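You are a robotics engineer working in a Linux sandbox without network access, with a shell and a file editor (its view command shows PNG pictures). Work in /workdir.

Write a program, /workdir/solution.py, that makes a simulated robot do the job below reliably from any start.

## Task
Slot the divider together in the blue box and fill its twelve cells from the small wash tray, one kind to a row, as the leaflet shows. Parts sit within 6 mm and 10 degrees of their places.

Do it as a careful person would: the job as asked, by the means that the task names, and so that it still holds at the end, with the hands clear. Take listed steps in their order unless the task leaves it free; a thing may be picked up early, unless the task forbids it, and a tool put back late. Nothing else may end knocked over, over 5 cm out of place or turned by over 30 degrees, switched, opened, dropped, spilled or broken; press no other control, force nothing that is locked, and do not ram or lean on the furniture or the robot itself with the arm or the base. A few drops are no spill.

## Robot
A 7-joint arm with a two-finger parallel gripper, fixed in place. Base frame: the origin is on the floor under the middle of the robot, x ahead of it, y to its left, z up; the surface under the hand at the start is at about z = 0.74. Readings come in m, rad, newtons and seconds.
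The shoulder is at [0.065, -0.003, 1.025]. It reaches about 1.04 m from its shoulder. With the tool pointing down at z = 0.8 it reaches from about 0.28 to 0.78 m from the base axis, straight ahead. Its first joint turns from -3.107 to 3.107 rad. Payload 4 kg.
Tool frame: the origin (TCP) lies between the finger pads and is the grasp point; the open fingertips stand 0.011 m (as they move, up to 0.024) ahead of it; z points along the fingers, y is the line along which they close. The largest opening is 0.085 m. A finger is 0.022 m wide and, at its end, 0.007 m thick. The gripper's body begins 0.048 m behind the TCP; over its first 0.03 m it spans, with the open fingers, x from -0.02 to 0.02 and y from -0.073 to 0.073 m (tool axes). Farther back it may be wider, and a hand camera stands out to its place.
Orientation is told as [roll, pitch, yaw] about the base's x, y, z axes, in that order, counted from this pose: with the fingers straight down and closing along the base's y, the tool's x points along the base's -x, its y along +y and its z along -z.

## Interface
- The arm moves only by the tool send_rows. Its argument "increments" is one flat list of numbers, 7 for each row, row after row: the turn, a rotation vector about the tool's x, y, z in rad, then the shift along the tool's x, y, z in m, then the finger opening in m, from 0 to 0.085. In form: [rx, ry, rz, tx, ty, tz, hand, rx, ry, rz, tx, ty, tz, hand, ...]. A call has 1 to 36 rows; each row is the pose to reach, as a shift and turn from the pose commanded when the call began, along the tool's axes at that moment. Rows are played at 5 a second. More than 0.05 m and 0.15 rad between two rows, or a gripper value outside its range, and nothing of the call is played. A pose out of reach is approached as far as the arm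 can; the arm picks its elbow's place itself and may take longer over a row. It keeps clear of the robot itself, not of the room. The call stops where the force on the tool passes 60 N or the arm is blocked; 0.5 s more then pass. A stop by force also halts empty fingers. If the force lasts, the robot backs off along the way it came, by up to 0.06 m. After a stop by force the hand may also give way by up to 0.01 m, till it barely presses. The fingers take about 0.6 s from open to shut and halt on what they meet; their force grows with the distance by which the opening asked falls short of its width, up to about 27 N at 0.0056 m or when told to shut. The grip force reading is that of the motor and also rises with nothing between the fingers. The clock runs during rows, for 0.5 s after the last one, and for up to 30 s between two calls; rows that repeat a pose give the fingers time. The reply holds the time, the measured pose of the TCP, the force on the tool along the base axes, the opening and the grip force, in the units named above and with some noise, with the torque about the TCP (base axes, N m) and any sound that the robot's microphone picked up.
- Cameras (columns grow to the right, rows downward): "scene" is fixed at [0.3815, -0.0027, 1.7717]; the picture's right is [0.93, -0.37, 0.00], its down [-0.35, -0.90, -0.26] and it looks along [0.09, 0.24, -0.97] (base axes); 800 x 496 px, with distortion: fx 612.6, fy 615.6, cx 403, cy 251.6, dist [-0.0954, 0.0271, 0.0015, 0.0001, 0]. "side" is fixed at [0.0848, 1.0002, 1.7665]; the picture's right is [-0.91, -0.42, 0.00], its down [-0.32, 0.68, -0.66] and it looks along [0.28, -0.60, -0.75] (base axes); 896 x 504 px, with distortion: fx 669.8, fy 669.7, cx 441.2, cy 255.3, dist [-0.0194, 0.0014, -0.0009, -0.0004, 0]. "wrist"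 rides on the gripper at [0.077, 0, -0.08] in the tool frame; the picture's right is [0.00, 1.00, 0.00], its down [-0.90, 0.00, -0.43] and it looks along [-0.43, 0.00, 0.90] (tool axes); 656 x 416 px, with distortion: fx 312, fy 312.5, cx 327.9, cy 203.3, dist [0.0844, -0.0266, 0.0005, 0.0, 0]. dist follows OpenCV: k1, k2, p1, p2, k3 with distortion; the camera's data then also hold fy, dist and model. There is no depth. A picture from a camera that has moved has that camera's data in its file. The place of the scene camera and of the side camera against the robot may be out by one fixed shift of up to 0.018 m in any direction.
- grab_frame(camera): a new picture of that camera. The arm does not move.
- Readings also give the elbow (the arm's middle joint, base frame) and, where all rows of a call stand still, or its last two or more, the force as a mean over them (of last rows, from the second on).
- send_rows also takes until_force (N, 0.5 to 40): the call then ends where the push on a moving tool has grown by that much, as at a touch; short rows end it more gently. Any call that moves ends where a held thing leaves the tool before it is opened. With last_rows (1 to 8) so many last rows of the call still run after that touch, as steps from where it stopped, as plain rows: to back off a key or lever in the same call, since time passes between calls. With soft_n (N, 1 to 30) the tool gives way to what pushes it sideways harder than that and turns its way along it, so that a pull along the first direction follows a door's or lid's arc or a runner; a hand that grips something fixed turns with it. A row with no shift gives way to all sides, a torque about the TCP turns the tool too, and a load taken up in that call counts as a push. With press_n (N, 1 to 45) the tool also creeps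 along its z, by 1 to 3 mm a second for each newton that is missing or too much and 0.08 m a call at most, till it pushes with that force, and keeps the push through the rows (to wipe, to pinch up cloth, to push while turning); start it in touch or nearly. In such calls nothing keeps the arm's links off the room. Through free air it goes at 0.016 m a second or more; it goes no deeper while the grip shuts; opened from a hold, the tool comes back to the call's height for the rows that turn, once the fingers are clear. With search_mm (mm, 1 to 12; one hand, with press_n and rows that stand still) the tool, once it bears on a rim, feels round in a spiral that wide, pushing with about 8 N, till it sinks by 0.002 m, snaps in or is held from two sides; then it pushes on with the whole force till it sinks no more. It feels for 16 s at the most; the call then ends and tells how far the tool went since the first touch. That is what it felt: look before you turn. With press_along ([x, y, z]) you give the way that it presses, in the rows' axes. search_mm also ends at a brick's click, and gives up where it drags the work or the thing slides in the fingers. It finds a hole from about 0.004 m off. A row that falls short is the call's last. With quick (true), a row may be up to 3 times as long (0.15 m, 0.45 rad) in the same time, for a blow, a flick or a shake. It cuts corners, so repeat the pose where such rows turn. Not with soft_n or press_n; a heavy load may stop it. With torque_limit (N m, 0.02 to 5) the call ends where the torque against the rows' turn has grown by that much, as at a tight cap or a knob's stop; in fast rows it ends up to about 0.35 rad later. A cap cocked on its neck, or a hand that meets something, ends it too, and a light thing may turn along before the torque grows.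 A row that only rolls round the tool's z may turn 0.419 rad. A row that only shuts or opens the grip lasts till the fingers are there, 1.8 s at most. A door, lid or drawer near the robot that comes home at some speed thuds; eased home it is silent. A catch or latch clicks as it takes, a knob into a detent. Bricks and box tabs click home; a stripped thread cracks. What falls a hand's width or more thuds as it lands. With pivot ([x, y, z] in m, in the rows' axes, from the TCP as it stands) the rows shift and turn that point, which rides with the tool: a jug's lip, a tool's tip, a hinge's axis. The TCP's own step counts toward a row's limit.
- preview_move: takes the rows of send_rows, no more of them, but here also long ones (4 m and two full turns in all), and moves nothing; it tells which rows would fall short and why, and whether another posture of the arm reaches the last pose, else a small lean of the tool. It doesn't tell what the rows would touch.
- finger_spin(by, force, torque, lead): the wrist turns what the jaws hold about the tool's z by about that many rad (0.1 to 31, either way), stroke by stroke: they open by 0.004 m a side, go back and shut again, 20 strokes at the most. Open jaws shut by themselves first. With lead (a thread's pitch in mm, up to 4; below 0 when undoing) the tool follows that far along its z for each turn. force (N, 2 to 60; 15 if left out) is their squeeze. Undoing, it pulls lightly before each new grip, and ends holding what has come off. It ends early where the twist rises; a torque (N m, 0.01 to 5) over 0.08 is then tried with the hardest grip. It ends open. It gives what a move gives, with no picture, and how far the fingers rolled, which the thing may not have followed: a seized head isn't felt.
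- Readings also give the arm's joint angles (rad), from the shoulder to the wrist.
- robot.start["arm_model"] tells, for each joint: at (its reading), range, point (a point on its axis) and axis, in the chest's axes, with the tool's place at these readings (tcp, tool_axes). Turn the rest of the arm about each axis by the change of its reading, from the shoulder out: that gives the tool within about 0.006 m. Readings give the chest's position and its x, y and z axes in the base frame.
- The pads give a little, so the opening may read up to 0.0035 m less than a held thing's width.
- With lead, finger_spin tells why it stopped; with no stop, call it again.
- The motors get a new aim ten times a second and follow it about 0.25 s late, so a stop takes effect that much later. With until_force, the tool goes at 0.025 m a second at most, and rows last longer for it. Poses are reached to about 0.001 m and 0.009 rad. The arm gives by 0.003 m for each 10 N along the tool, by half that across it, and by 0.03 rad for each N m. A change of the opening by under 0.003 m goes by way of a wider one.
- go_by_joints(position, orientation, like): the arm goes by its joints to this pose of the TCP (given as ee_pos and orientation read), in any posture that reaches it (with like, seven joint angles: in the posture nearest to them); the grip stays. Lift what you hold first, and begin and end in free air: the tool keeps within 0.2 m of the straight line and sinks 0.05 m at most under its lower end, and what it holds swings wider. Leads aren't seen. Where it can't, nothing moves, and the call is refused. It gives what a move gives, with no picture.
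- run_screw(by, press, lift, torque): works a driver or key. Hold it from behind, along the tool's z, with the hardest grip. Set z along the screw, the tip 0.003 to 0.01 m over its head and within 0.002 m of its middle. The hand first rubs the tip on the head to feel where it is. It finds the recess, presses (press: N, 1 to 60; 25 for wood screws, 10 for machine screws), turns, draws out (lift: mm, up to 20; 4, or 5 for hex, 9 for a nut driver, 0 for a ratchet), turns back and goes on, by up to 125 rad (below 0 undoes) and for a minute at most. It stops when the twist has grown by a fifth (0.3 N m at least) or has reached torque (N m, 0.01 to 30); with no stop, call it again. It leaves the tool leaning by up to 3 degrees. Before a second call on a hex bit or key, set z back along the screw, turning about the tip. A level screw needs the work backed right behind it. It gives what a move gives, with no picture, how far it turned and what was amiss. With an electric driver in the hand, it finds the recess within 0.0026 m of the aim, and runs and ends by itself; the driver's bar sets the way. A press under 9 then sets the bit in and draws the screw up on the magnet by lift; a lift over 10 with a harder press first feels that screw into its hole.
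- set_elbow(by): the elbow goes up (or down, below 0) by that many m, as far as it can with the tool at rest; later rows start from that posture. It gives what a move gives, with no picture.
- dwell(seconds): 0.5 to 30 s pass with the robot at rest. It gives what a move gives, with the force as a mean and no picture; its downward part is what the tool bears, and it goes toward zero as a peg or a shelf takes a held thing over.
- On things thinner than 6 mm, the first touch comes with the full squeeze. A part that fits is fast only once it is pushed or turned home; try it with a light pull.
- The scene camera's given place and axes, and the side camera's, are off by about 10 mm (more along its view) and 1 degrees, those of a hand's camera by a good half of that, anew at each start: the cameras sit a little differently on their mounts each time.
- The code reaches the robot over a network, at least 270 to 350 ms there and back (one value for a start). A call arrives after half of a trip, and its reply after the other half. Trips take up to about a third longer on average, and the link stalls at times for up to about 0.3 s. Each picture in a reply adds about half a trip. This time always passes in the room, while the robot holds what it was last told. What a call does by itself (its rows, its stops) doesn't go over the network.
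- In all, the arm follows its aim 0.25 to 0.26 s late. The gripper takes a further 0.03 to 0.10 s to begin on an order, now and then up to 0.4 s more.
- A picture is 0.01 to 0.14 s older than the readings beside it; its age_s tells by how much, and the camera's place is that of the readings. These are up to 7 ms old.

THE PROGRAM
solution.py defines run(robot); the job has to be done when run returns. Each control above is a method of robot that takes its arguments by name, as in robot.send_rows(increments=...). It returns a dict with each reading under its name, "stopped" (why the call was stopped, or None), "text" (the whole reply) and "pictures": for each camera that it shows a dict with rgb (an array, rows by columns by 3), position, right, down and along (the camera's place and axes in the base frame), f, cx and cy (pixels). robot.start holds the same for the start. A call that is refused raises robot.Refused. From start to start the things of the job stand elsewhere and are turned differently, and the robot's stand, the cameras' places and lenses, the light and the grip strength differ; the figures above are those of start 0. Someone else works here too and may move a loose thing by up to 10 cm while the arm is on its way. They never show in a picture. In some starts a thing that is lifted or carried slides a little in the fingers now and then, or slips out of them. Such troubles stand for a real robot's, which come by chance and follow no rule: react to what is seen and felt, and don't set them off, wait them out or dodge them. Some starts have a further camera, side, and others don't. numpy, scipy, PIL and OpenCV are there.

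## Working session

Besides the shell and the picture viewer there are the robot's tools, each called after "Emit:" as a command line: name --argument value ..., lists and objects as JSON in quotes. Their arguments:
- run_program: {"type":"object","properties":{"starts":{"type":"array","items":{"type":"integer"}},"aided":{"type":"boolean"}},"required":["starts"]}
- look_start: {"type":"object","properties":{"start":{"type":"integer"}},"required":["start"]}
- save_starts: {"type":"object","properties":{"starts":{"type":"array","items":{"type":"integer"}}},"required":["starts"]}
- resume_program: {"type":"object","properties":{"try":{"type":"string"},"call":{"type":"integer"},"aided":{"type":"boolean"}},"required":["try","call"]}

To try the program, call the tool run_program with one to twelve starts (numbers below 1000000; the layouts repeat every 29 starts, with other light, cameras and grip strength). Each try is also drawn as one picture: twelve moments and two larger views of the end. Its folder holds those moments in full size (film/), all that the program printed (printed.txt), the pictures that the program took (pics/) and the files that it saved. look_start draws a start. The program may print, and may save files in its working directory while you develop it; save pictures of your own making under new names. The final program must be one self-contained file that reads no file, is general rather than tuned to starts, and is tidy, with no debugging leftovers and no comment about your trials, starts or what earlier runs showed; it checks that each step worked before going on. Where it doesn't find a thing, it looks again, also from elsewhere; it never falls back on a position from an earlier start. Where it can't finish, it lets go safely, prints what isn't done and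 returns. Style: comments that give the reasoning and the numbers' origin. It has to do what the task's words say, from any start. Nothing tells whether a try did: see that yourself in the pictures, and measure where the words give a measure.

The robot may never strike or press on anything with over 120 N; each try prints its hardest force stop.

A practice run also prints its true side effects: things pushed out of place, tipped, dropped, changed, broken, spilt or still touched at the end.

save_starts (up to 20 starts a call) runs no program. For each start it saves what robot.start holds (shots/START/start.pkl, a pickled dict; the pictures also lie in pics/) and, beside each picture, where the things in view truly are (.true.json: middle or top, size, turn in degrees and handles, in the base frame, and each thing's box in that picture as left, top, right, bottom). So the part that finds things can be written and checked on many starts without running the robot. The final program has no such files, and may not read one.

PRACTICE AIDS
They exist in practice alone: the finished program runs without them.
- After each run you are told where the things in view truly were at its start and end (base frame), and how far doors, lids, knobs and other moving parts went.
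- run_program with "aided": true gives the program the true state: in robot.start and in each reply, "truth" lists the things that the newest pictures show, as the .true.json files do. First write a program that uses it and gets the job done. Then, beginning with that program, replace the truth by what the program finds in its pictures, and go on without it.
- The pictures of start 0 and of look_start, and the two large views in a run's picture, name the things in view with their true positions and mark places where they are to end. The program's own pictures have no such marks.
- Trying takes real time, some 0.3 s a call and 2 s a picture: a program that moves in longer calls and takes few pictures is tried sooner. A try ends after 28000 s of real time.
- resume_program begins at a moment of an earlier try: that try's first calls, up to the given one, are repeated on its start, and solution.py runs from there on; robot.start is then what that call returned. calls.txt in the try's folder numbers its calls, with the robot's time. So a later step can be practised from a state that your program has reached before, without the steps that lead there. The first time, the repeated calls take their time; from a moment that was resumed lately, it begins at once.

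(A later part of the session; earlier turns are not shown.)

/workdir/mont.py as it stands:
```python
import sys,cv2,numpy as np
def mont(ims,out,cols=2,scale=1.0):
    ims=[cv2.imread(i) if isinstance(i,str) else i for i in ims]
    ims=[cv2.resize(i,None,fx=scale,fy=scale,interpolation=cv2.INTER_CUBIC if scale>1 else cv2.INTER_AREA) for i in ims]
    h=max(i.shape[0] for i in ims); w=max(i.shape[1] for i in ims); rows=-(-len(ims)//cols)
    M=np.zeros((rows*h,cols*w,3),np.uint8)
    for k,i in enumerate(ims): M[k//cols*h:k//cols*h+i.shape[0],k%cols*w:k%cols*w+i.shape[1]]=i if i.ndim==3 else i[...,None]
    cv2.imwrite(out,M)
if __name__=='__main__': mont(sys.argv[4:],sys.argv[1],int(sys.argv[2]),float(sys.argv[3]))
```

```bash
cd /workdir && cat src/e_things.py src/f_find.py
```

```text
TINTS = {"blue": (-0.5, -0.5, 1.0), "brass": (0.8, 0.2, -1.0), "red": (1.0, -1.0, 0.0),
         "green": (-1.0, 1.0, 0.0), "white": (1.0, -0.5, 0.0)}


def tint(view, colour):
    if colour not in view.tints:
        view.tints[colour] = view.rgb.astype(np.float32) @ np.array(TINTS[colour], np.float32)
    return view.tints[colour]


def prism(radius, low, high, sides=24):
    angles = (np.arange(sides) + 0.5) * 2 * np.pi / sides
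    return np.array([[radius * np.cos(a), radius * np.sin(a), z] for z in (low, high) for a in angles])


def block(half_x, half_y, low, high):
    return np.array(list(itertools.product((-half_x, half_x), (-half_y, half_y), (low, high))))


HEX_RADIUS = 0.0173
PROFILES = {
    "hose tail": [(0.012, 0.001, 0.014, "brass"), (HEX_RADIUS, 0.014, 0.024, "brass"), (0.008, 0.024, 0.060, "brass")],
    "red nipple": [(0.012, 0.001, 0.014, "brass"), (HEX_RADIUS, 0.014, 0.024, "brass"), (0.0095, 0.024, 0.04, "brass"), (0.0115, 0.04, 0.058, "red")],
    "green coupling": [(0.012, 0.001, 0.014, "brass"), (HEX_RADIUS, 0.014, 0.024, "brass"), (0.0105, 0.024, 0.049, "brass"), (0.011, 0.053, 0.056, "green")]}
STRIP_HALF = {"long strip": 0.0815, "short strip": 0.0605}
STRIP_HEIGHT, STRIP_THICK = 0.038, 0.003
SHAPES = {kind: [(prism(r, low, high, 6 if r == HEX_RADIUS else 24), colour) for r, low, high, colour in profile]
          for kind, profile in PROFILES.items()}
SHAPES.update({kind: [(np.vstack([block(half, STRIP_THICK / 2, 0.002, STRIP_HEIGHT - 0.002),
                                  block(half - 0.002, STRIP_THICK / 2, 0, STRIP_HEIGHT)]), "brass")]
               for kind, half in STRIP_HALF.items()})
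SHAPES["box"] = [(block(*BOX_HALF, 0.002, BOX_HEIGHT), "blue")]
BOARD_HALF, BOARD_HEIGHT = 0.21, 0.297
BORDERS = {"bench": ([(0, 0.5, 0), (0, 0, 0), (-1.2, 0, 0)], "green"),
           "board": ([(BOARD_HALF, 0, 0.2), (BOARD_HALF, 0, 0), (-BOARD_HALF, 0, 0), (-BOARD_HALF, 0, 0.2)], "white")}


class Thing:
    def __init__(self, kind, p, R):
        self.kind, self.p, self.R = kind, np.array(p, float), R

    def at(self, local):
        return np.asarray(local) @ self.R.T + self.p

    def local(self, points):
        return (points - self.p) @ self.R

    def moved(self, x):
        middle = self.middle
        return Thing(self.kind, middle + x[:3] + turn(x[3:6]) @ (self.p - middle), turn(x[3:6]) @ self.R)

    def carried(self, p, R):
        return Thing(self.kind, p + R @ self.p, R @ self.R)

    def seen_from(self, p, R):
        return Thing(self.kind, (self.p - p) @ R, R.T @ self.R)

    def corners(self):
        return self.at(np.vstack([corners for corners, _ in SHAPES[self.kind]]))

    def solids(self):
        if self.kind in PROFILES:
            return [Solid(self.at([0, 0, (low + high) / 2]), self.R, [r, r, (high - low) / 2], True)
                    for r, low, high, _ in PROFILES[self.kind]]
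        if self.kind in STRIP_HALF:
            half = [STRIP_HALF[self.kind], STRIP_THICK / 2, STRIP_HEIGHT / 2]
            return [Solid(self.at([0, 0, half[2]]), self.R, half)]
        if self.kind == "board":
            return [Solid(self.at([0, 0.03, 0.1]), self.R, [BOARD_HALF, 0.03, BOARD_HEIGHT - 0.1])]
        (x, y), z, wall = BOX_HALF, BOX_HEIGHT / 2, 0.0015
        return ([Solid(self.at([side * (x - wall), 0, z]), self.R, [wall, y, z]) for side in (-1, 1)]
                + [Solid(self.at([0, side * (y - wall), z]), self.R, [x, wall, z]) for side in (-1, 1)])

    @property
    def middle(self):
        return self.at([0, 0, 0.022])

    @property
    def yaw(self):
        return np.arctan2(self.R[1, 0], self.R[0, 0])

    @property
    def lean(self):
        return np.arccos(np.clip(self.R[2, 2], -1, 1))


def hull_sides(pixels):
    order = cv2.convexHull(pixels.astype(np.float32), returnPoints=False)[:, 0]
    side = np.roll(pixels[order], -1, axis=0) - pixels[order]
    return order, np.linalg.norm(side, axis=1), unit(np.c_[side[:, 1], -side[:, 0]] + 1e-12)


def screened(view, points):
    sight = points + np.arange(0.002, 0.06, 0.002)[:, None, None] * unit(view.p - points)
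    hidden = np.zeros(len(points), bool)
    for solid in near_to(view.screens, sight.reshape(-1, 3), 0):
        hidden |= (solid.distance(sight) < 0).any(0)
    return hidden


def border(view, thing):
    corners, colour = BORDERS[thing.kind]
    sides = np.linspace(corners[:-1], corners[1:], 121)
    points, onward = sides[:-1].reshape(-1, 3), sides[1:].reshape(-1, 3)
    pixels = view.project(thing.at(points))
    along = unit(view.project(thing.at(onward)) - pixels + 1e-9)
    return points, pixels, np.c_[along[:, 1], -along[:, 0]], colour


def outline(view, thing, spacing=2.5):
    if thing.kind in BORDERS:
        yield border(view, thing)
        return
    pieces = []
    for corners, colour in SHAPES[thing.kind]:
        pixels = view.project(thing.at(corners))
        order, length, normal = hull_sides(pixels)
        depth = np.linalg.norm(thing.at(corners.mean(0)) - view.p)
        pieces.append((corners[order], pixels[order], length, normal, colour, depth))
    for piece in pieces:
        corners, _, length, normal, colour, depth = piece
        run = np.r_[0, np.cumsum(length)]
        where = np.interp(np.arange(0, run[-1], max(spacing, run[-1] / 300)), run, np.arange(len(run)))
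        side, share = where.astype(int), (where % 1)[:, None]
        points = corners[side] * (1 - share) + np.roll(corners, -1, axis=0)[side] * share
        pixels = view.project(thing.at(points))
        free = np.ones(len(points), bool)
        for other in pieces:
            if other is not piece and (colour == "brass" or other[5] < depth):
                free &= np.einsum("nkc,kc->nk", pixels[:, None] - other[1], other[3]).max(1) > 1.5
        if view.screens:
            free &= ~screened(view, thing.at(points))
        if free.any():
            yield points[free], pixels[free], normal[side][free], colour


def match_outline(view, thing, reach):
    matches = []
    for points, pixels, normal, colour in outline(view, thing):
        found, edge = find_edges(view, tint(view, colour), pixels, normal, reach)
        if thing.kind == "box" and reach < 8:
            found &= points[:, 2] > BOX_HEIGHT - 1e-4
        matches.append(np.c_[points, edge, normal][found])
    return np.vstack(matches) if matches else np.zeros((0, 7))


def misses(view, thing, match):
    return np.sum((view.project(thing.at(match[:, :3])) - match[:, 3:5]) * match[:, 5:], 1)


def refine(thing, views, freedom, reaches=(8, 4, 3)):
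    """freedom: rows of one-sigma moves"""
    x = np.zeros(len(freedom))
    for reach in reaches:
        matches = [match_outline(view, thing.moved(x @ freedom), reach) for view in views]
        scale = reach / 6

        def residuals(x):
            trial = thing.moved(x @ freedom)
            miss = np.concatenate([misses(v, trial, m) for v, m in zip(views, matches)])
            return np.r_[scale * np.sign(miss) * np.sqrt(np.log1p((miss / scale) ** 2)), 0.5 * x]
        x = least_squares(residuals, x, ftol=1e-4, max_nfev=15).x
    return thing.moved(x @ freedom)


def agreement(thing, views):
    good = sum(np.sum(abs(misses(v, thing, match_outline(v, thing, 3))) < 1.2) for v in views)
    seen = sum(np.sum(sample(v.clear, pixels) > 0.99) for v in views for _, pixels, _, _ in outline(v, thing))
    return good / max(seen, 20)


def freedom(shift, rise, yaw, lean=0.0):
    spread = np.array([shift, shift, rise, lean, lean, yaw])
    return np.diag(spread)[spread > 0]


def calibrate(box, views):
    x = np.zeros(9)
    free = freedom(0.01, 0, 0.01)
    for reach in (20, 10, 4, 3):
        matches = [match_outline(v.correct(x[3:] * 0.01), box.moved(x[:3] @ free), reach) for v in views]

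        def residuals(x):
            trial = box.moved(x[:3] @ free)
            return np.concatenate([misses(v.correct(x[3:] * 0.01), trial, m) for v, m in zip(views, matches)])
        x = least_squares(residuals, x, loss="cauchy", f_scale=reach / 8, ftol=1e-5).x
    return box.moved(x[:3] @ free), x[3:] * 0.01


CELL = 0.002
BOARD_LEAN = 28 * DEG


def plan_grid(bench, height=0.0, step=CELL):
    x, y = np.meshgrid(np.arange(-1.3, 0, step), np.arange(0, 0.55, step))
    return bench.at(np.dstack([x, y, np.full(x.shape, height)]))


def sightings(views, points, mask, boards=()):
    values = []
    for view in views:
        pixels = view.project(points)
        seen = sample(view.clear, pixels) > 0.99
        for board in boards:
            eye, local = board.local(view.p), board.local(points)
            behind = local[..., 1] * eye[1] < 0
            through = eye + (local - eye) * (eye[1] / np.where(behind, eye[1] - local[..., 1], 1))[..., None]
            seen &= ~(behind & (abs(through[..., 0]) < BOARD_HALF + 0.005) & (through[..., 2] < BOARD_HEIGHT))
        values.append(np.ma.array(sample(getattr(view, mask), pixels), mask=~seen))
    return np.ma.stack(values)


def respond(plan, pattern, angles):
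    turned = (ndimage.rotate(pattern, -angle / DEG, reshape=False, order=1) for angle in angles)
    return np.array([cv2.filter2D(plan.astype(np.float32), -1, t, borderType=cv2.BORDER_CONSTANT) for t in turned])


def find_boards(bench, views):
    grid = plan_grid(bench, step=0.005)
    white, bare = (sightings(views, grid, mask).mean(0).filled(0) for mask in ("white", "bench"))
    pattern = np.zeros((121, 121), np.float32)
    pattern[54:66, 12:109] = -1
    pattern[60:66, 18:103] = 1
    angles = np.arange(-30, 31, 3) * DEG
    scores = respond(white - bare, pattern / abs(pattern).sum(), angles)
    scores[:, :55] = 0
    boards = []
    while scores.max() > 0.4:
        k, row, col = np.unravel_index(scores.argmax(), scores.shape)
        board = Thing("board", grid[row, col], about_z(bench.yaw + angles[k]) @ turn([-BOARD_LEAN, 0, 0]))
        boards.append(refine(board, views, freedom(0.01, 0, 0.05), (16, 8, 4)))
        scores[:, :, max(col - 80, 0):col + 80] = 0
    return boards


def silhouette(view, things, margin=0):
    mask = np.zeros((view.height, view.width), np.uint8)
    for thing in things:
        for corners, _ in SHAPES[thing.kind]:
            fill_hull(mask, view.project(thing.at(corners)), 1)
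    return cv2.dilate(mask, np.ones((2 * margin + 1,) * 2)).astype(np.float32)


def explain(views, things):
    for view in views:
        view.open = view.clear * (1 - silhouette(view, things, 1) * view.part)
        view.news = view.open * view.part


def overlap(thing, views):
    total = area = 0.0
    for view in views:
        pieces = sorted(SHAPES[thing.kind], key=lambda s: -np.linalg.norm(thing.at(s[0].mean(0)) - view.p))
        hulls = [view.project(thing.at(corners)) for corners, _ in pieces]
        low, high = (np.clip(f(np.vstack(hulls), 0) + k, 0, [view.width, view.height]).astype(int)
                     for f, k in ((np.min, -1), (np.max, 2)))
        if (high - low).min() < 2:
            continue
        window = np.s_[low[1]:high[1], low[0]:high[0]]
        label = np.zeros((high - low)[::-1], np.uint8)
        for k, hull in enumerate(hulls):
            fill_hull(label, hull - low, k + 1)
        weight = view.open[window] * (1000 * np.linalg.norm(thing.p - view.p) / view.focal[0]) ** 2
        for k, (_, colour) in enumerate(pieces):
            vote = view.part[window] + getattr(view, colour)[window] - (0.6 if thing.kind in STRIP_HALF else 1.1)
            total += np.sum((weight * vote)[label == k + 1])
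        area += np.sum(weight[label > 0])
    return total, total / max(area, 500)


def climb(thing, views, steps):
    best = overlap(thing, views)[0]
    for scale in (1, 1, 0.5, 0.25):
        for step in np.vstack([steps, -steps]) * scale:
            for _ in range(8):
                trial = thing.moved(np.r_[thing.R @ step[:3], thing.R @ step[3:]])
                score = overlap(trial, views)[0]
                if score <= best:
                    break
                thing, best = trial, score
    return thing


def sharpen(thing, views, free, reaches=(6, 3)):
    turns = [0] if thing.kind in STRIP_HALF else [0, 20 * DEG, -20 * DEG]
    fits = [refine(Thing(thing.kind, thing.p, thing.R @ about_z(t)), views, free, reaches) for t in turns]
    return max(fits, key=lambda fit: agreement(fit, views))


def facing(views, point):
    return [v for v in views if sample(v.clear, v.project(point)[None])[0] > 0.99]


def standing_guesses(bench, views, boards, box):
    grid = plan_grid(bench)
    seen = np.ma.concatenate([sightings(views, grid + z * UP, "part", boards) for z in (0.038, 0.046)])
    plan = seen.mean(0).filled(0) * (abs(box.local(grid)[..., :2]) > BOX_HALF).any(2)
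    for board in boards:
        local = board.local(grid + 0.042 * UP)
        plan[(abs(local[..., 0]) < BOARD_HALF) & (local[..., 1] > -0.01)] = 0

    line = np.zeros((61, 61))
    line[[26, 30, 34], 2:-2] = np.c_[[-0.5, 1, -0.5]] / 57
    angles = np.arange(0, 180, 1.5) * DEG
    scores = respond(plan, line, angles)
    best, which = scores.max(0), scores.argmax(0)
    strips = []
    while best.max() > 0.45:
        peak = np.unravel_index(best.argmax(), best.shape)
        foot, R = grid[peak] + 0.012 * UP, about_z(bench.yaw + angles[which[peak]])
        strips.append([Thing(kind, foot, R) for kind in STRIP_HALF])
        off = abs((grid - foot) @ R)
        best[(off < [0.11, 0.02, 1]).all(2)] = 0
        plan[(off < [0.11, 0.004, 1]).all(2)] *= 0.5

    best = ndimage.gaussian_filter(plan, 4) - 0.5 * ndimage.gaussian_filter(plan, 8)
    peaks = (best > 0.28) & (best == ndimage.maximum_filter(best, 15))
    feet = grid[peaks][np.argsort(-best[peaks])]
    return [[Thing(kind, foot, np.eye(3)) for kind in PROFILES] for foot in feet] + strips


def fit_standing(guesses, views):
    strip = guesses[0].kind in STRIP_HALF
    steps = np.diag([0.008, 0.002 if strip else 0.008, 0, 0, 0, 0])[:2]
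    part = max((climb(guess, views, steps) for guess in guesses), key=lambda fit: overlap(fit, views)[0])
    return sharpen(part, views, freedom(0.003, 0 if strip else 0.002, 0.2), (4, 3))


def any_way_up(kinds, middle):
    guesses = []
    for kind in kinds:
        leans = (0, 45, 90) if kind in STRIP_HALF else (10, 55, 97, 135, 170)
        for lean, yaw in itertools.product(leans, range(0, 360, 20)):
            R = about_z(yaw * DEG) @ turn([lean * DEG, 0, 0])
            guesses.append(Thing(kind, middle - 0.022 * R[:, 2], R))
    return guesses


def fallen_guesses(bench, views, boards, kinds):
    grid = np.concatenate([plan_grid(bench, z, 0.005)[:, :, None] for z in np.arange(0.003, 0.08, 0.011)], 2)
    part, news = (sightings(views, grid, mask, boards) for mask in ("part", "news"))
    evidence = (part.mean(0).filled(0) ** 4) * news.mean(0).filled(0) * (part.count(0) >= 2)
    for board in boards:
        local = board.local(grid)
        evidence[(abs(local[..., 0]) < BOARD_HALF) & (local[..., 1] > -0.012)] = 0
    best = ndimage.gaussian_filter(evidence, (2, 2, 0.5), mode="nearest")
    for _ in range(6):
        if best.max() < 0.2:
            return
        middle = grid[np.unravel_index(best.argmax(), best.shape)]
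        yield any_way_up(kinds, middle)
        best[np.linalg.norm((grid - middle)[..., :2], axis=3) < 0.035] = 0


def fit_fallen(guesses, views):
    fits = []
    for kind in {guess.kind for guess in guesses}:
        steps = np.diag([0.016, 0.006, 0.006, 0.3, 0.12, 0.12] if kind in STRIP_HALF else [0.006] * 3 + [0.25, 0.25, 0])
        ranked = sorted((g for g in guesses if g.kind == kind), key=lambda g: -overlap(g, views)[0])
        fits += [climb(guess, views, steps[steps.any(1)]) for guess in ranked[:4]]
    fits.sort(key=lambda fit: -overlap(fit, views)[0])
    fits = [sharpen(fit, views, freedom(0.003, 0.003, 0.1, 0.1), (6, 4, 3)) for fit in fits[:4]]
    return max(fits, key=lambda fit: agreement(fit, views) * max(overlap(fit, views)[0], 1))


def find_parts(bench, views, boards, box, known, wanted):
    explain(views, known)
    parts = []

    def take(guesses, fit, least):
        near = facing(views, guesses[0].at([0, 0, 0.025]))
        if near:
            part = fit(guesses, near)
            part.dbg = (agreement(part, near), overlap(part, near)[1])  #DBG
            if fit is fit_fallen or .35 < part.dbg[0] < .6: say('      try', fit.__name__, part.kind, part.p, part.lean / DEG, np.array(part.dbg))  #DBG
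            if agreement(part, near) > least and overlap(part, near)[1] > 0.15:
                parts.append(part)
                explain(views, known + parts)

    for guesses in standing_guesses(bench, views, boards, box):
        take(guesses, fit_standing, 0.56)
    missing = [kind for kind in wanted if sum(part.kind == kind for part in parts) < wanted[kind]]
    if missing:
        explain(views, known + parts)
        for guesses in fallen_guesses(bench, views, boards, missing):
            take(guesses, fit_fallen, 0.4)
    return parts
```

```bash
cd /workdir && cat src/g_plan.py src/x_debug.py
```

```text
CARRY_Z = BENCH_Z + 0.082
BOX_FLOOR = 0.006
COLUMNS = (-0.063, -0.021, 0.021, 0.063)
PLACES = ([("long strip", 0, y, 0) for y in (0.021, -0.021)]
          + [("short strip", x, 0, 90) for x in (0, -0.042, 0.042)]
          + [(kind, x, y, 0) for kind, y in zip(PROFILES, (0.042, 0, -0.042)) for x in COLUMNS])
WIDTH = {"long strip": 0.003, "short strip": 0.003, "hose tail": 0.016, "red nipple": 0.023, "green coupling": 0.022}


def seat(box, place):
    kind, x, y, angle = place
    return Thing(kind, box.at([x, y, BOX_FLOOR]), box.R @ about_z(angle * DEG))


def symmetry(kind):
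    return np.pi if kind in STRIP_HALF else np.pi / 3


def turned_copies(thing, step):
    return [Thing(thing.kind, thing.p, about_z(angle) @ thing.R) for angle in np.arange(0, 6.28, step)]


def hand_for(held, goal):
    R = goal.R @ held.R.T
    return goal.p - R @ held.p, R


def lift_for(thing):
    return max(CARRY_Z - thing.corners()[:, 2].min(), 0.04)


def grips(kind, pitches, azimuths, lowest):
    for pitch, azimuth in itertools.product(np.array(pitches) * DEG, azimuths):
        R = tool_axes(azimuth) @ turn([0, pitch, 0])
        sin, cos = abs(np.sin(pitch)), abs(np.cos(pitch))
        pad = [-0.007 * np.sin(pitch), 0, tip_ahead(WIDTH[kind]) - 0.004]
        height = lowest + 0.004 * cos + (0.011 - 0.007 * sin) * sin
        yield Thing(kind, np.zeros(3), np.eye(3)).seen_from(height * UP - R @ pad, R)


def standing_grips(part):
    if part.kind in STRIP_HALF:
        return list(grips(part.kind, (0, 10, -10, 20, -20, 28, -28), (0, np.pi), 0.017))
    return list(grips(part.kind, (0, 12, -12, 24, -24, 33, 41, 48), np.arange(0, 360, 15) * DEG, 0.043))


def lying_grips(part, pitches):
    level = np.arctan2(part.R[2, 1], part.R[2, 0])
    azimuths = level + np.array([0, 15, -15, 180, 165, 195]) * DEG
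    return list(grips(part.kind, np.r_[pitches, -np.array(pitches)], azimuths, 0.036))


class Clutter:
    HEIGHT = 0.032

    def __init__(self, bench, views, things):
        grid = plan_grid(bench)
        bare = sightings(views, grid, "bench").max(0)
        covered = bare.filled(1) < 0.5
        for thing in things:
            footprint = np.zeros(covered.shape, np.uint8)
            fill_hull(footprint, (bench.local(thing.corners()) - bench.local(grid[0, 0]))[:, :2] / CELL, 1)
            covered &= cv2.dilate(footprint, np.ones((3, 3))) == 0
        covered = ndimage.binary_fill_holes(ndimage.binary_opening(covered, np.ones((5, 5))))
        self.bench, self.grid, self.p, self.size = bench, grid, bench.p, np.inf
        self.apart = ndimage.distance_transform_edt(~covered) * CELL
        self.room = ndimage.distance_transform_edt(np.pad(~covered & ~np.ma.getmaskarray(bare), 1))[1:-1, 1:-1] * CELL

    def distance(self, points):
        local = self.bench.local(points) - self.bench.local(self.grid[0, 0])
        col, row = (np.clip(local[..., k] / CELL, 0, self.apart.shape[1 - k] - 1).astype(int) for k in (0, 1))
        return np.hypot(self.apart[row, col], np.maximum(local[..., 2] - self.HEIGHT, 0))


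class Planner:
    def __init__(self, bench, solids, clutter=None):
        self.bench, self.solids, self.clutter = bench, solids, clutter
        self.everything = solids + ([clutter] if clutter else [])
        self.known = {}

    def strain(self, pose, opening, lift):
        key = (opening, *np.round(pose[0], 4), *np.round(pose[1].ravel(), 3))
            self.known[key] = self.weigh(pose, opening, lift)

    def weigh(self, pose, opening, lift):
        above = raised(pose, lift)
        if not (reachable(*pose) and reachable(*above)):
            return np.inf
        body = min(body_gap(self.everything, *pose), body_gap(self.solids, *above))
        fingers = finger_gap(self.solids, *pose, opening) if body > 0.004 else 0
        if fingers < 0.001:
            return np.inf
        q, span = posture(*above)
        return (0.04 / body + 0.004 / fingers + 0.2 * q[6] ** 2 + 0.2 * q[4] ** 2 + 2 * ramp(span, 0.69, 0.73)
                + 3 * (1 + pose[1][2, 2]) + 4 * abs(pose[1][2, 1])
                + 3 * (finger_gap([self.clutter], *pose, opening) < 0.002))

    def best_goal(self, held, goals):
        opening = WIDTH[held.kind] + 0.008
        costs = [self.strain(hand_for(held, goal), opening, lift_for(goal)) + 0.001 * k for k, goal in enumerate(goals)]
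        return (min(costs), goals[np.argmin(costs)]) if goals else (np.inf, None)

    def picks(self, part, holds):
        options = []
        for held in holds:
            for margin, penalty in ((0.02, 0), (0.009, 1.5)):
                opening = WIDTH[part.kind] + margin
                cost = self.strain(hand_for(held, part), opening, lift_for(part)) + penalty
                if cost < np.inf:
                    options.append((cost, held, opening))
                    break
        return sorted(options, key=lambda option: option[0])

    def transfer(self, part, holds, goals):
        best = (np.inf, None)
        for cost, held, opening in self.picks(part, holds):
            if cost + 1.5 > best[0]:
                break
            more, goal = self.best_goal(held, goals)
            if cost + more < best[0]:
                best = (cost + more, (held, opening, goal))
        return best[1]

    def free_spots(self, count=6):
        grid = self.clutter.grid[::4, ::4]
        room = self.clutter.room[::4, ::4].copy()
        for solid in self.solids[1:]:
            room = np.minimum(room, solid.distance(grid + 0.02 * UP))
        room[abs(np.linalg.norm((grid - SHOULDER)[..., :2], axis=2) - 0.53) > 0.2] = 0
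        spots = []
        while len(spots) < count and room.max() > 0.03:
            spots.append(grid[np.unravel_index(room.argmax(), room.shape)])
            room[np.linalg.norm(grid - spots[-1], axis=2) < 0.06] = 0
        return spots

    def viewpoint(self, target, distance, direction, yaw, opening):
        outward = unit((target - SHOULDER) * [1, 1, 0])
        options = itertools.product((0, 10, 20, 30, 40, 50), range(-180, 180, 15), (0, 0.05, 0.1))
        for lean, swing, back in sorted(options, key=lambda o: o[0] / 10 + abs(o[1]) / 20 + o[2] * 50):
            aim = unit(direction + np.tan(lean * DEG) * outward)
            pose = eye_pose(target, distance + back, aim, yaw + swing * DEG)
            if (reachable(*pose) and pose[0][2] > CARRY_Z + 0.025 and body_gap(self.solids, *pose) > 0.03
                    and finger_gap(self.solids, *pose, opening) > 0.015):
                return pose
        raise Trouble("no place to look from")

    def clearance(self, pose, opening, held):
        if not reachable(*pose, slack=0.3):
            return -1.0
        gaps = [body_gap(self.solids, *pose), finger_gap(self.solids, *pose, opening)]
        if held:
            ends = held.carried(*pose).corners()
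            gaps.append(2 * gap_to(self.solids, np.linspace(ends, ends.mean(0), 5).reshape(-1, 3)))
        return min(gaps)

    def route(self, start, end, opening, held):
        enough = min(0.02, *(self.clearance(pose, opening, held) - 0.001 for pose in (start, end)))
        direct = between(start, end)
        halfway = direct[len(direct) // 2]
        asides = sorted(itertools.product((0, -0.08), (0, 0.08, -0.06, -0.14), (0, 0.04, 0.12)), key=np.linalg.norm)
        best = (0.003, None)
        for aside in np.array(asides) @ self.bench.R.T:
            for vias in ([halfway], [start, end]):
                stops = [start, *((p + aside, R) for p, R in vias if aside.any()), end]
                path = [pose for leg in zip(stops, stops[1:]) for pose in between(*leg)]
                gap = np.inf
                for pose in path:
                    gap = min(gap, self.clearance(pose, opening, held))
                    if gap < min(best[0], enough):
                        break
                if gap >= max(enough, 0):
                    return path
                if gap > best[0]:
                    best = (gap, path)
        if best[1] is None:
            raise Trouble("no clear way for the hand")
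        return best[1]


import pickle, time, traceback
np.set_printoptions(precision=2, suppress=True, linewidth=220)
_log = []; _out = []
def say(*a):
    a = [round(float(x), 3) if isinstance(x, (float, np.floating)) else x for x in a]
    print(*a, file=_out[0] if _out else None, flush=True)
def _pack(t): return t and (t.kind, t.p.copy(), t.R.copy())
def record(job, reply, tag):
    pic = dict(reply['pictures']['wrist'])
    _log.append(dict(pictures={'wrist': pic}, tag=tag or '', reading=job.arm.reply, fix=job.fix, bench=_pack(job.bench), box=_pack(job.box), held=_pack(job.held),
                     boards=[_pack(b) for b in job.boards], parts=[_pack(p) for p in job.parts], done=set(job.done)))
    say('   pic', len(_log) - 1, tag)
def against(job, p):
    T = job.arm.reply.get('truth')
    if not T: return ''
    c = p.at([0, 0, .023 if p.kind == 'box' else .019 if 'strip' in p.kind else PROFILES[p.kind][-1][2] / 2])
    t = min((t for t in T if p.kind.split()[0] in t['name']), key=lambda t: np.linalg.norm(t['centre'] - c), default=None)
    if t is None or np.linalg.norm(t['centre'] - c) > .03: return 'T?'
    return f"T{((c - t['centre']) * 1e3).round(1)} {wrap(p.yaw - t['yaw'] * DEG, np.pi / 3 if p.kind in PROFILES else np.pi) / DEG:.1f} tilt {t['tilt']}"
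_run = run
def run(robot):
    _out[:] = [open('out.txt', 'w')]; _log.clear(); t0 = time.process_time()
    try: _run(robot)
    except Exception: say('CRASH', traceback.format_exc()); raise
    finally:
        say('cpu', time.process_time() - t0)
        pickle.dump(dict(log=_log, start=robot.start), open('log.pkl', 'wb'))
```

```bash
cd /workdir && cat src/h_job.py; cat dev.py
```

```text
SURVEY = [(-0.55, 0.15, -130), (-0.72, 0.04, -90), (-0.9, 0.2, -70), (-0.66, 0.2, -90), (-0.42, 0.2, -50),
          (-0.38, 0.04, -90), (-0.16, 0.02, -90), (-0.2, 0.16, -110), (-0.14, 0.36, -90), (-0.16, 0.32, -45)]


def room_solids(bench):
    return [Solid(bench.at([-1, 0.3, -0.1]), bench.R, [1.1, 0.3, 0.1]),
            Solid(bench.at([0.5, 0, 0]), bench.R, [0.5, 3, 3]),
            Solid(bench.at([0, 1.05, 0]), bench.R, [3, 0.5, 3])]


class Job:
    def __init__(self, robot):
        self.robot, self.arm = robot, Arm(robot)
        self.fix = np.zeros(6)
        self.bench = self.box = self.clutter = self.held = None
        self.boards, self.parts, self.done = [], [], set()
        self.random = np.random.default_rng(0)

    def things(self, without=None):
        return ([self.box] + [seat(self.box, place) for place in self.done if place != without]
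                + [part for part in self.parts if part is not without])

    def planner(self, without=None):
        solids, bench = room_solids(self.bench), self.bench
        if not self.boards:
            solids.append(Solid(bench.at([-1, 0.45, 0]), bench.R, [0.85, 0.13, 0.27]))
        if not self.clutter:
            solids.append(Solid(bench.at([-1, 0.275, 0]), bench.R, [1, 0.275, 0.066]))
        for thing in self.boards + (self.things(without) if self.clutter else []):
            solids += thing.solids()
        return Planner(bench, solids, self.clutter)

    def picture(self, tag=None):
        reply = self.robot.grab_frame(camera="wrist")
        record(self, reply, tag)  #DBG
        return HandView(reply["pictures"]["wrist"], self.fix, self.arm.width)

    def screen(self, views, without):
        solids = [solid for thing in self.things(without) for solid in thing.solids()]
        for view in views:
            view.screens = solids

    def travel(self, pose, opening=None):
        widest = max(self.arm.width, opening or 0)
        self.arm.move(self.planner().route(self.arm.aim, pose, widest, self.held), opening)
        self.arm.tidy_elbow()

    def look(self, wishes, tag=None):
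        views = []
        for target, distance, direction, yaw in wishes:
            try:
                self.travel(self.planner().viewpoint(target, distance, direction, yaw, self.arm.width))
            except Trouble as trouble:
                say('   no look:', trouble)  #DBG
                continue
            views.append(self.picture(tag))
        return views

    def look_round(self, target, distances, tag=None):
        outward = np.arctan2(target[1], target[0])
        sides = zip(distances, (-65, 0, 65), (-100, 0, 100))
        return self.look([(target, distance, unit(0.4 * heading(outward + side * DEG) - UP), outward + np.pi + swing * DEG)
                          for distance, swing, side in sides], tag)

    def begin(self):
        corner, yaw, _ = find_bench([View(self.robot.start["pictures"]["scene"])])
        self.bench = Thing("bench", corner, about_z(yaw))
        x, y, z = self.bench.local(self.arm.p)
        self.arm.play(between(self.arm.aim, (self.bench.at([min(x, -0.25), y, max(z, 0.33)]), self.arm.R)), 0.01)
        x, y, angle = SURVEY[0]
        self.arm.by_joints(*self.planner().viewpoint(self.bench.at([x, y, 0]), 0.42, -UP, yaw + angle * DEG, 0.01))

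    def survey(self):
        first = self.clutter is None
        spots = SURVEY if first else SURVEY + self.random.uniform(-1, 1, np.shape(SURVEY)) * [0.04, 0.04, 30]
        self.arm.rest(0.01)
        views = self.look([(self.bench.at([x, y, 0]), 0.42, -UP, self.bench.yaw + angle * DEG) for x, y, angle in spots], 'survey')
        if first:
            self.map_room(views)
        spotted = [spot for spot in map(spot_box, views) if spot is not None]
        if not spotted:
            raise Trouble("the blue box is not in sight")
        close = self.look_round(np.r_[spotted[-1][:2], BENCH_Z + 0.03], (0.22, 0.2, 0.28), 'box')
        spots = [(view, spot) for view in views + close for spot in [spot_box(view)] if spot is not None]
        self.note_box(spots[-1][1])
        steady = [view for view, spot in spots if np.linalg.norm(spot[:2] - self.box.p[:2]) < 0.02]
        if len(steady) < 4:
            raise Trouble("the box was moved")
        if first:
            self.box, self.fix = calibrate(self.box, steady)
            for view in views + close:
                view.correct(self.fix)
            self.map_room(views)
        self.box = refine(self.box, steady, freedom(0.005, 0, 0.05), (12, 6, 3))
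        say('box', self.box.p * 1e3, self.box.yaw / DEG, 'fix', self.fix * 1e3, np.array([agreement(self.box, [v]) for v in steady]))  #DBG
        if min(agreement(self.box, [view]) for view in steady[-3:]) < 0.6:
            raise Trouble("the pictures of the box disagree")

        self.parts = []
        self.done = {place for place in self.done if self.is_seated(place, steady[-3:])}
        self.screen(views + close, None)
        wanted = collections.Counter(place[0] for place in PLACES if place not in self.done)
        for part in find_parts(self.bench, views + close, self.boards, self.box, self.things()[1:], wanted):
            places = [place for place in PLACES if sits_at(part, seat(self.box, place))]
            self.done.update(places)
            if not places:
                self.parts.append(part)
        self.clutter = Clutter(self.bench, views + close, self.things())
        say('SURVEY done', len(self.done), 'parts', dict(collections.Counter(p.kind for p in self.parts)), [(p.kind, round(p.lean / DEG)) for p in self.parts if p.lean > .05])  #DBG

    def map_room(self, views):
        self.bench = refine(self.bench, views, freedom(0.02, 0, 0.03), (30, 12, 4))
        self.boards = find_boards(self.bench, views)

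    def note_box(self, spot):
        like = self.box.yaw if self.done else np.arctan2(spot[1], spot[0]) - np.pi / 2
        self.box = Thing("box", [*spot[:2], BENCH_Z], about_z(like + wrap(spot[2] - like, np.pi)))

    def track_box(self, view):
        box = refine(self.box, [view], freedom(0.003, 0, 0.02), (7, 4, 3))
        say('   box', self.box.local(box.p) * 1e3, wrap(box.yaw - self.box.yaw) / DEG, agreement(box, [view]), against(self, box))  #DBG
        if agreement(box, [view]) < 0.7:
            return False
        self.box = box
        return True

    def find_box_again(self):
        for swing in (-90, -130, -50):
            for view in self.look([(self.box.p, 0.42, -UP, self.bench.yaw + swing * DEG)], 'refind'):
                spot = spot_box(view)
                if spot is not None:
                    self.note_box(spot)
                    self.box = refine(self.box, [view], freedom(0.005, 0, 0.05), (12, 6, 3))
                    return
        raise Trouble("the box is not where it was")

    def is_seated(self, place, views):
        goal = seat(self.box, place)
        self.screen(views, place)
        if goal.kind in STRIP_HALF:
            part = refine(goal, views, freedom(0.0005, 0, 0.005), (3,))
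        else:
            part = refine(goal, views, freedom(0.002, 0, 0.1), (6, 4, 3))
        say('   seated?', place, goal.local(part.p) * 1e3, wrap(part.yaw - goal.yaw) / DEG, agreement(part, views), against(self, part))  #DBG
        return sits_at(part, goal) and agreement(part, views) > 0.35

    def plan(self, part, places):
        planner = self.planner(part)
        seats = [goal for place in places for goal in turned_copies(seat(self.box, place), symmetry(part.kind))]
        if part.lean < 25 * DEG:
            plan = planner.transfer(part, standing_grips(part), seats)
            if plan or part.kind in STRIP_HALF:
                return plan and (*plan[:2], None)
        if part.kind in STRIP_HALF:
            return None
        spots = planner.free_spots()
        stands = [goal for spot in spots for goal in turned_copies(Thing(part.kind, spot, np.eye(3)), 30 * DEG)]
        if part.lean < 25 * DEG:
            return planner.transfer(part, standing_grips(part), stands)
        plan = planner.transfer(part, lying_grips(part, RIGHTING), stands)
        if plan:
            return plan
        flat = turn([97 * DEG, 0, 0]) @ about_z(np.pi / 2 - np.arctan2(part.R[2, 1], part.R[2, 0]))
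        beds = [Thing(part.kind, spot + 0.016 * UP - 0.022 * (about_z(yaw) @ flat)[:, 2], about_z(yaw) @ flat)
                for spot in spots for yaw in np.arange(0, 360, 30) * DEG]
        ease = [min([pick[0] for pick in planner.picks(bed, lying_grips(bed, RIGHTING[-3:]))] + [np.inf]) for bed in beds]
        beds = [beds[k] for k in np.argsort(ease)[:6] if ease[k] < np.inf]
        return planner.transfer(part, lying_grips(part, range(60, 150, 10)), beds)

    def inspect(self, part):
        views = self.look_round(part.middle, (0.19, 0.19, 0.19), 'inspect')
        if len(views) < 2:
            raise Trouble(f"no good view of a {part.kind}")
        self.screen(views, part)
        explain(views, self.things(part)[1:])
        fit = fit_fallen([part] + any_way_up([part.kind], part.middle), views)
        say('   inspect', fit.p, fit.lean / DEG, agreement(fit, views), overlap(fit, views)[1], against(self, fit))  #DBG
        if agreement(fit, views) < 0.4:
            raise Trouble(f"a {part.kind} is not where it was")
        part.p, part.R = fit.p, fit.R

    def pick(self, part, held, opening):
        arm, strip = self.arm, part.kind in STRIP_HALF
        self.travel(raised(hand_for(held, part), lift_for(part)), opening)
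        view = self.picture('above')
        self.screen([view], part)
        explain([view], self.things(part)[1:])
        fit = refine(part, [view], freedom(0.003, 0, 0.1), (10, 5, 3))
        if part.lean < 5 * DEG:
            fit = sharpen(fit, [view], freedom(0.003, 0, 0.1))
        say('   above', part.local(fit.p) * 1e3, wrap(fit.yaw - part.yaw) / DEG, agreement(fit, [view]), overlap(fit, [view])[1], against(self, fit))  #DBG
        if agreement(fit, [view]) < 0.5 or overlap(fit, [view])[1] < 0.15:
            raise Trouble(f"a {part.kind} is not where it was")
        part.p, part.R = fit.p, fit.R
        pose = hand_for(held, part)
        arm.move(between(arm.aim, raised(pose, 0.04), 0.02))
        if not (arm.creep(raised(pose, 0.02)) and arm.creep(pose)) and arm.p[2] > pose[0][2] + 0.003:
            raise Trouble(f"the fingers met something beside a {part.kind}")
        arm.rest(0.0)
        if not 0.4 * WIDTH[part.kind] < arm.width < WIDTH[part.kind] + 0.003:
            arm.rest(opening)
            raise Trouble(f"the fingers missed a {part.kind}")
        self.parts.remove(part)
        self.held = Thing(part.kind, held.p + [1, 0, 1] * ((pose[0] - arm.p) @ arm.R), held.R)
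        self.source = self.held.carried(arm.p, arm.R)
        arm.creep(raised(arm.aim, 0.025), 12)
        arm.rise(lift_for(self.held.carried(*arm.aim)))
        self.check_hold()

    def check_hold(self):
        if self.arm.width < 0.4 * WIDTH[self.held.kind]:
            kind, self.held = self.held.kind, None
            raise Trouble(f"a {kind} slipped from the fingers")

    def measure_hold(self, view):
        part, (p, R) = self.held.carried(*view.tool), view.tool
        free = [np.r_[0.002 * R[:, 0], 0, 0, 0], np.r_[0.0005 * R[:, 1], 0, 0, 0]]
        if part.kind in STRIP_HALF:
            free[0][:3] = 0.002 * part.R[:, 0]
        else:
            free += [np.r_[0.001 * R[:, 2], 0, 0, 0], np.r_[0, 0, 0, 0.01 * R[:, 1]], np.r_[0, 0, 0, 0.05 * part.R[:, 2]]]
        fit = refine(part, [view], np.array(free), (14, 7, 4))
        say('   hold', (fit.middle - part.middle) @ R * 1e3, turn_vector(fit.R @ part.R.T) @ R / DEG, agreement(fit, [view]), against(self, part), against(self, fit))  #DBG
        if agreement(fit, [view]) > max(0.4, agreement(part, [view])):
            self.held = fit.seen_from(p, R)
        view.clear *= 1 - silhouette(view, [self.held.carried(p, R)], 3)

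    def lower(self, goal, start):
        arm, pose = self.arm, hand_for(self.held, goal)
        arm.creep(raised(pose, start))
        force0, moment0 = arm.rest()
        for _ in range(8):
            self.check_hold()
            if arm.creep(raised(pose, -0.004), 3):
                return False, np.zeros(3)
            self.check_hold()
            if arm.p[2] - pose[0][2] < 0.002:
                return True, None
            force, moment = arm.rest(sink=0.002)
            say('   lean', (arm.p - pose[0]) @ goal.R * 1e3, (force - force0) @ goal.R, (moment - moment0) @ goal.R)  #DBG
            if (force - force0)[2] > 1.5:
                break
        lever = np.cross(UP, moment - moment0 - np.cross(self.held.carried(arm.p, arm.R).middle - arm.p, force - force0))
        return arm.p[2] - pose[0][2] < 0.012, -unit(lever)

    def let_go(self):
        part, self.held = self.held.carried(self.arm.p, self.arm.R), None
        self.arm.rest(self.arm.width + 0.008)
        self.arm.creep(raised(self.arm.aim, 0.02), 12)
        self.arm.rise(lift_for(part) - 0.02)
        return part

    def set_down(self, goal):
        self.travel(raised(hand_for(self.held, goal), lift_for(goal)))
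        self.check_hold()
        self.measure_hold(self.picture('setdown'))
        self.lower(goal, 0.035)
        self.let_go()
        self.parts.append(goal)

    def put_in(self, places):
        nudge = np.zeros(3)
        for _ in range(7):
            choices = [(place, goal) for place in places
                       for goal in turned_copies(seat(self.box, place), symmetry(place[0]))]
            cost, goal = self.planner().best_goal(self.held, [goal for _, goal in choices])
            if cost == np.inf:
                raise Trouble("the hand has no room at the box")
            place = next(place for place, other in choices if other is goal)
            in_box = goal.seen_from(self.box.p, self.box.R)
            self.travel(raised(hand_for(self.held, goal), lift_for(goal)))
            self.check_hold()
            view = self.picture('hover')
            self.measure_hold(view)
            if not self.track_box(view):
                self.find_box_again()
                continue
            goal = in_box.carried(self.box.p + nudge, self.box.R)
            home, away = self.lower(goal, 0.045)
            if home:
                self.let_go()
                return place
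            say('   BLOCKED', away @ self.box.R)  #DBG
            nudge += 0.0015 * away
            self.arm.rise(lift_for(self.held.carried(*self.arm.aim)))
        raise Trouble(f"a {self.held.kind} does not go in")

    def confirm(self, place):
        if place[0] in STRIP_HALF:
            goal = seat(self.box, place)
            across = goal.R[:, 1] * np.sign(goal.R[:, 1] @ self.bench.R @ [1, 1, 0])
            views = self.look([(goal.middle, 0.22, unit(0.35 * across - UP), yaw_and_tilt(self.arm.R)[0])], 'done')
        else:
            views = [self.picture('done')]
        self.done.add(place)
        if not (views and self.track_box(views[0]) and self.is_seated(place, views)):
            raise Trouble(f"a {place[0]} does not sit as it should")

    def step(self, kind):
        places = [place for place in PLACES if place[0] == kind and place not in self.done]
        parts = [part for part in self.parts if part.kind == kind]
        for part in sorted(parts, key=lambda part: (part.lean > 25 * DEG, np.linalg.norm(part.p - SHOULDER))):
            say('==', kind, part.p, round(part.lean / DEG))  #DBG
            if part.lean > 5 * DEG:
                self.inspect(part)
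            plan = self.plan(part, places)
            if plan:
                held, opening, goal = plan
                say('   plan pitch', round(np.arctan2(held.R[0, 2], -held.R[2, 2]) / DEG), opening, 'via', goal and (goal.p, round(goal.lean / DEG)))  #DBG
                self.pick(part, held, opening)
                if goal:
                    self.set_down(goal)
                else:
                    self.confirm(self.put_in(places))
                return
        raise Trouble(f"no {kind} can be taken")

    def make_safe(self):
        self.arm.rest()
        if self.held and self.arm.width < 0.4 * WIDTH[self.held.kind]:
            self.held = None
        lowest = self.held.carried(*self.arm.aim).corners()[:, 2].min() if self.held else self.arm.p[2] - 0.05
        if lowest < CARRY_Z:
            self.arm.rise(CARRY_Z - lowest)
        if self.held:
            self.set_down(self.source)

    def work(self):
        self.begin()
        current, troubles = False, 0
        for _ in range(80):
            try:
                if not current:
                    self.make_safe()
                    self.survey()
                    current = True
                left = [place for place in PLACES if place not in self.done]
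                if not left:
                    return
                self.step(left[0][0])
            except Trouble as trouble:
                print(f"{trouble}; looking again")
                say('TROUBLE', trouble)  #DBG
                current, troubles = False, troubles + 1
                if troubles > 5:
                    return


def sits_at(part, goal):
    return (part.kind == goal.kind and np.linalg.norm(part.middle - goal.middle) < 0.0055 and part.lean < 8 * DEG
            and abs(wrap(part.yaw - goal.yaw, symmetry(part.kind))) < 9 * DEG)


RIGHTING = (10, 20, 30, 40, 45, 50, 55)


def run(robot):
    job = Job(robot)
    job.work()
    print("done", len(job.done))
import glob,pickle,sys,time,json
from mont import mont
_src=''.join(open(f).read() for f in sorted(glob.glob('/workdir/src/[a-w]_*.py'))+['/workdir/src/x_debug.py'])
open('/workdir/_all.py','w').write(_src)
exec(compile(_src,'/workdir/_all.py','exec'))
np.set_printoptions(precision=2,suppress=True,linewidth=200)
def load(d): return pickle.load(open(glob.glob(f'/workdir/runs/{d}/log.pkl')[0],'rb'))
def view_of(r,fix=None): return HandView(list(r['pictures'].values())[0],r.get('fix',np.zeros(6)) if fix is None else fix,r['reading']['gripper_width'])
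def views(D,tag,fix=None): return [view_of(r,fix) for r in D['log'] if r['tag'].startswith(tag)]
def canvas(v,s=1): return cv2.resize(v.rgb[...,::-1],None,fx=s,fy=s,interpolation=cv2.INTER_CUBIC)
def dots(im,px,s=1,c=(0,0,255),r=0):
    for x,y in (np.reshape(px,(-1,2))+.5)*s-.5: cv2.circle(im,(int(round(x)),int(round(y))),r,c,-1)
    return im
NAMES={'blue divider box':'box','long divider strip':'long strip','short divider strip':'short strip','brass hose tail':'hose tail','red capped nipple':'red nipple','green collared coupling':'green coupling'}
def from_truth(t): return Thing(NAMES[t['name']],[*t['centre'][:2],t['foot_top_z'][0]],about_z(t['yaw']*DEG))
def crop(v,things,s=3,half=60,centre=None,label=''):
    im=canvas(v,s)
    for t in things:
        for _,px,_,_ in outline(v,t): dots(im,px,s,(255,0,255),1 if s>2 else 0)
    if half:
        c=(v.project(things[0].at([0,0,.028]) if centre is None else centre)*s).astype(int)
        im=cv2.getRectSubPix(im,(int(2*half*s),)*2,(float(c[0]),float(c[1])))
    cv2.putText(im,label,(3,14),0,.45,(0,0,255),1); return im
def scene(d):
    S=pickle.load(open('/workdir/store.pkl','rb'))[d]; D=load(d)
    return D,views(D,'survey',S['fix']),Thing('bench',*S['bench']),[Thing('board',*b) for b in S['boards']],Thing('box',*S['box'])
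def versus(p,T):
    c=p.at([0,0,.019 if 'strip' in p.kind else PROFILES[p.kind][-1][2]/2]); t=min(T,key=lambda t:np.linalg.norm(t['centre']-c))
    if np.linalg.norm(t['centre']-c)>.025: return None,f'{p.kind:15s} unlisted at {c.round(3)} lean {p.lean/DEG:.0f}'
    e=(c-t['centre'])*1e3; dy=wrap(p.yaw-t['yaw']*DEG,np.pi if 'strip' in p.kind else np.pi/3)/DEG
    return np.r_[e,dy,NAMES[t['name']]!=p.kind],f"{p.kind:15s} {'' if NAMES[t['name']]==p.kind else 'WRONG'} {e} yaw {dy:.1f} lean {p.lean/DEG:.0f}/{t['tilt']}"
```

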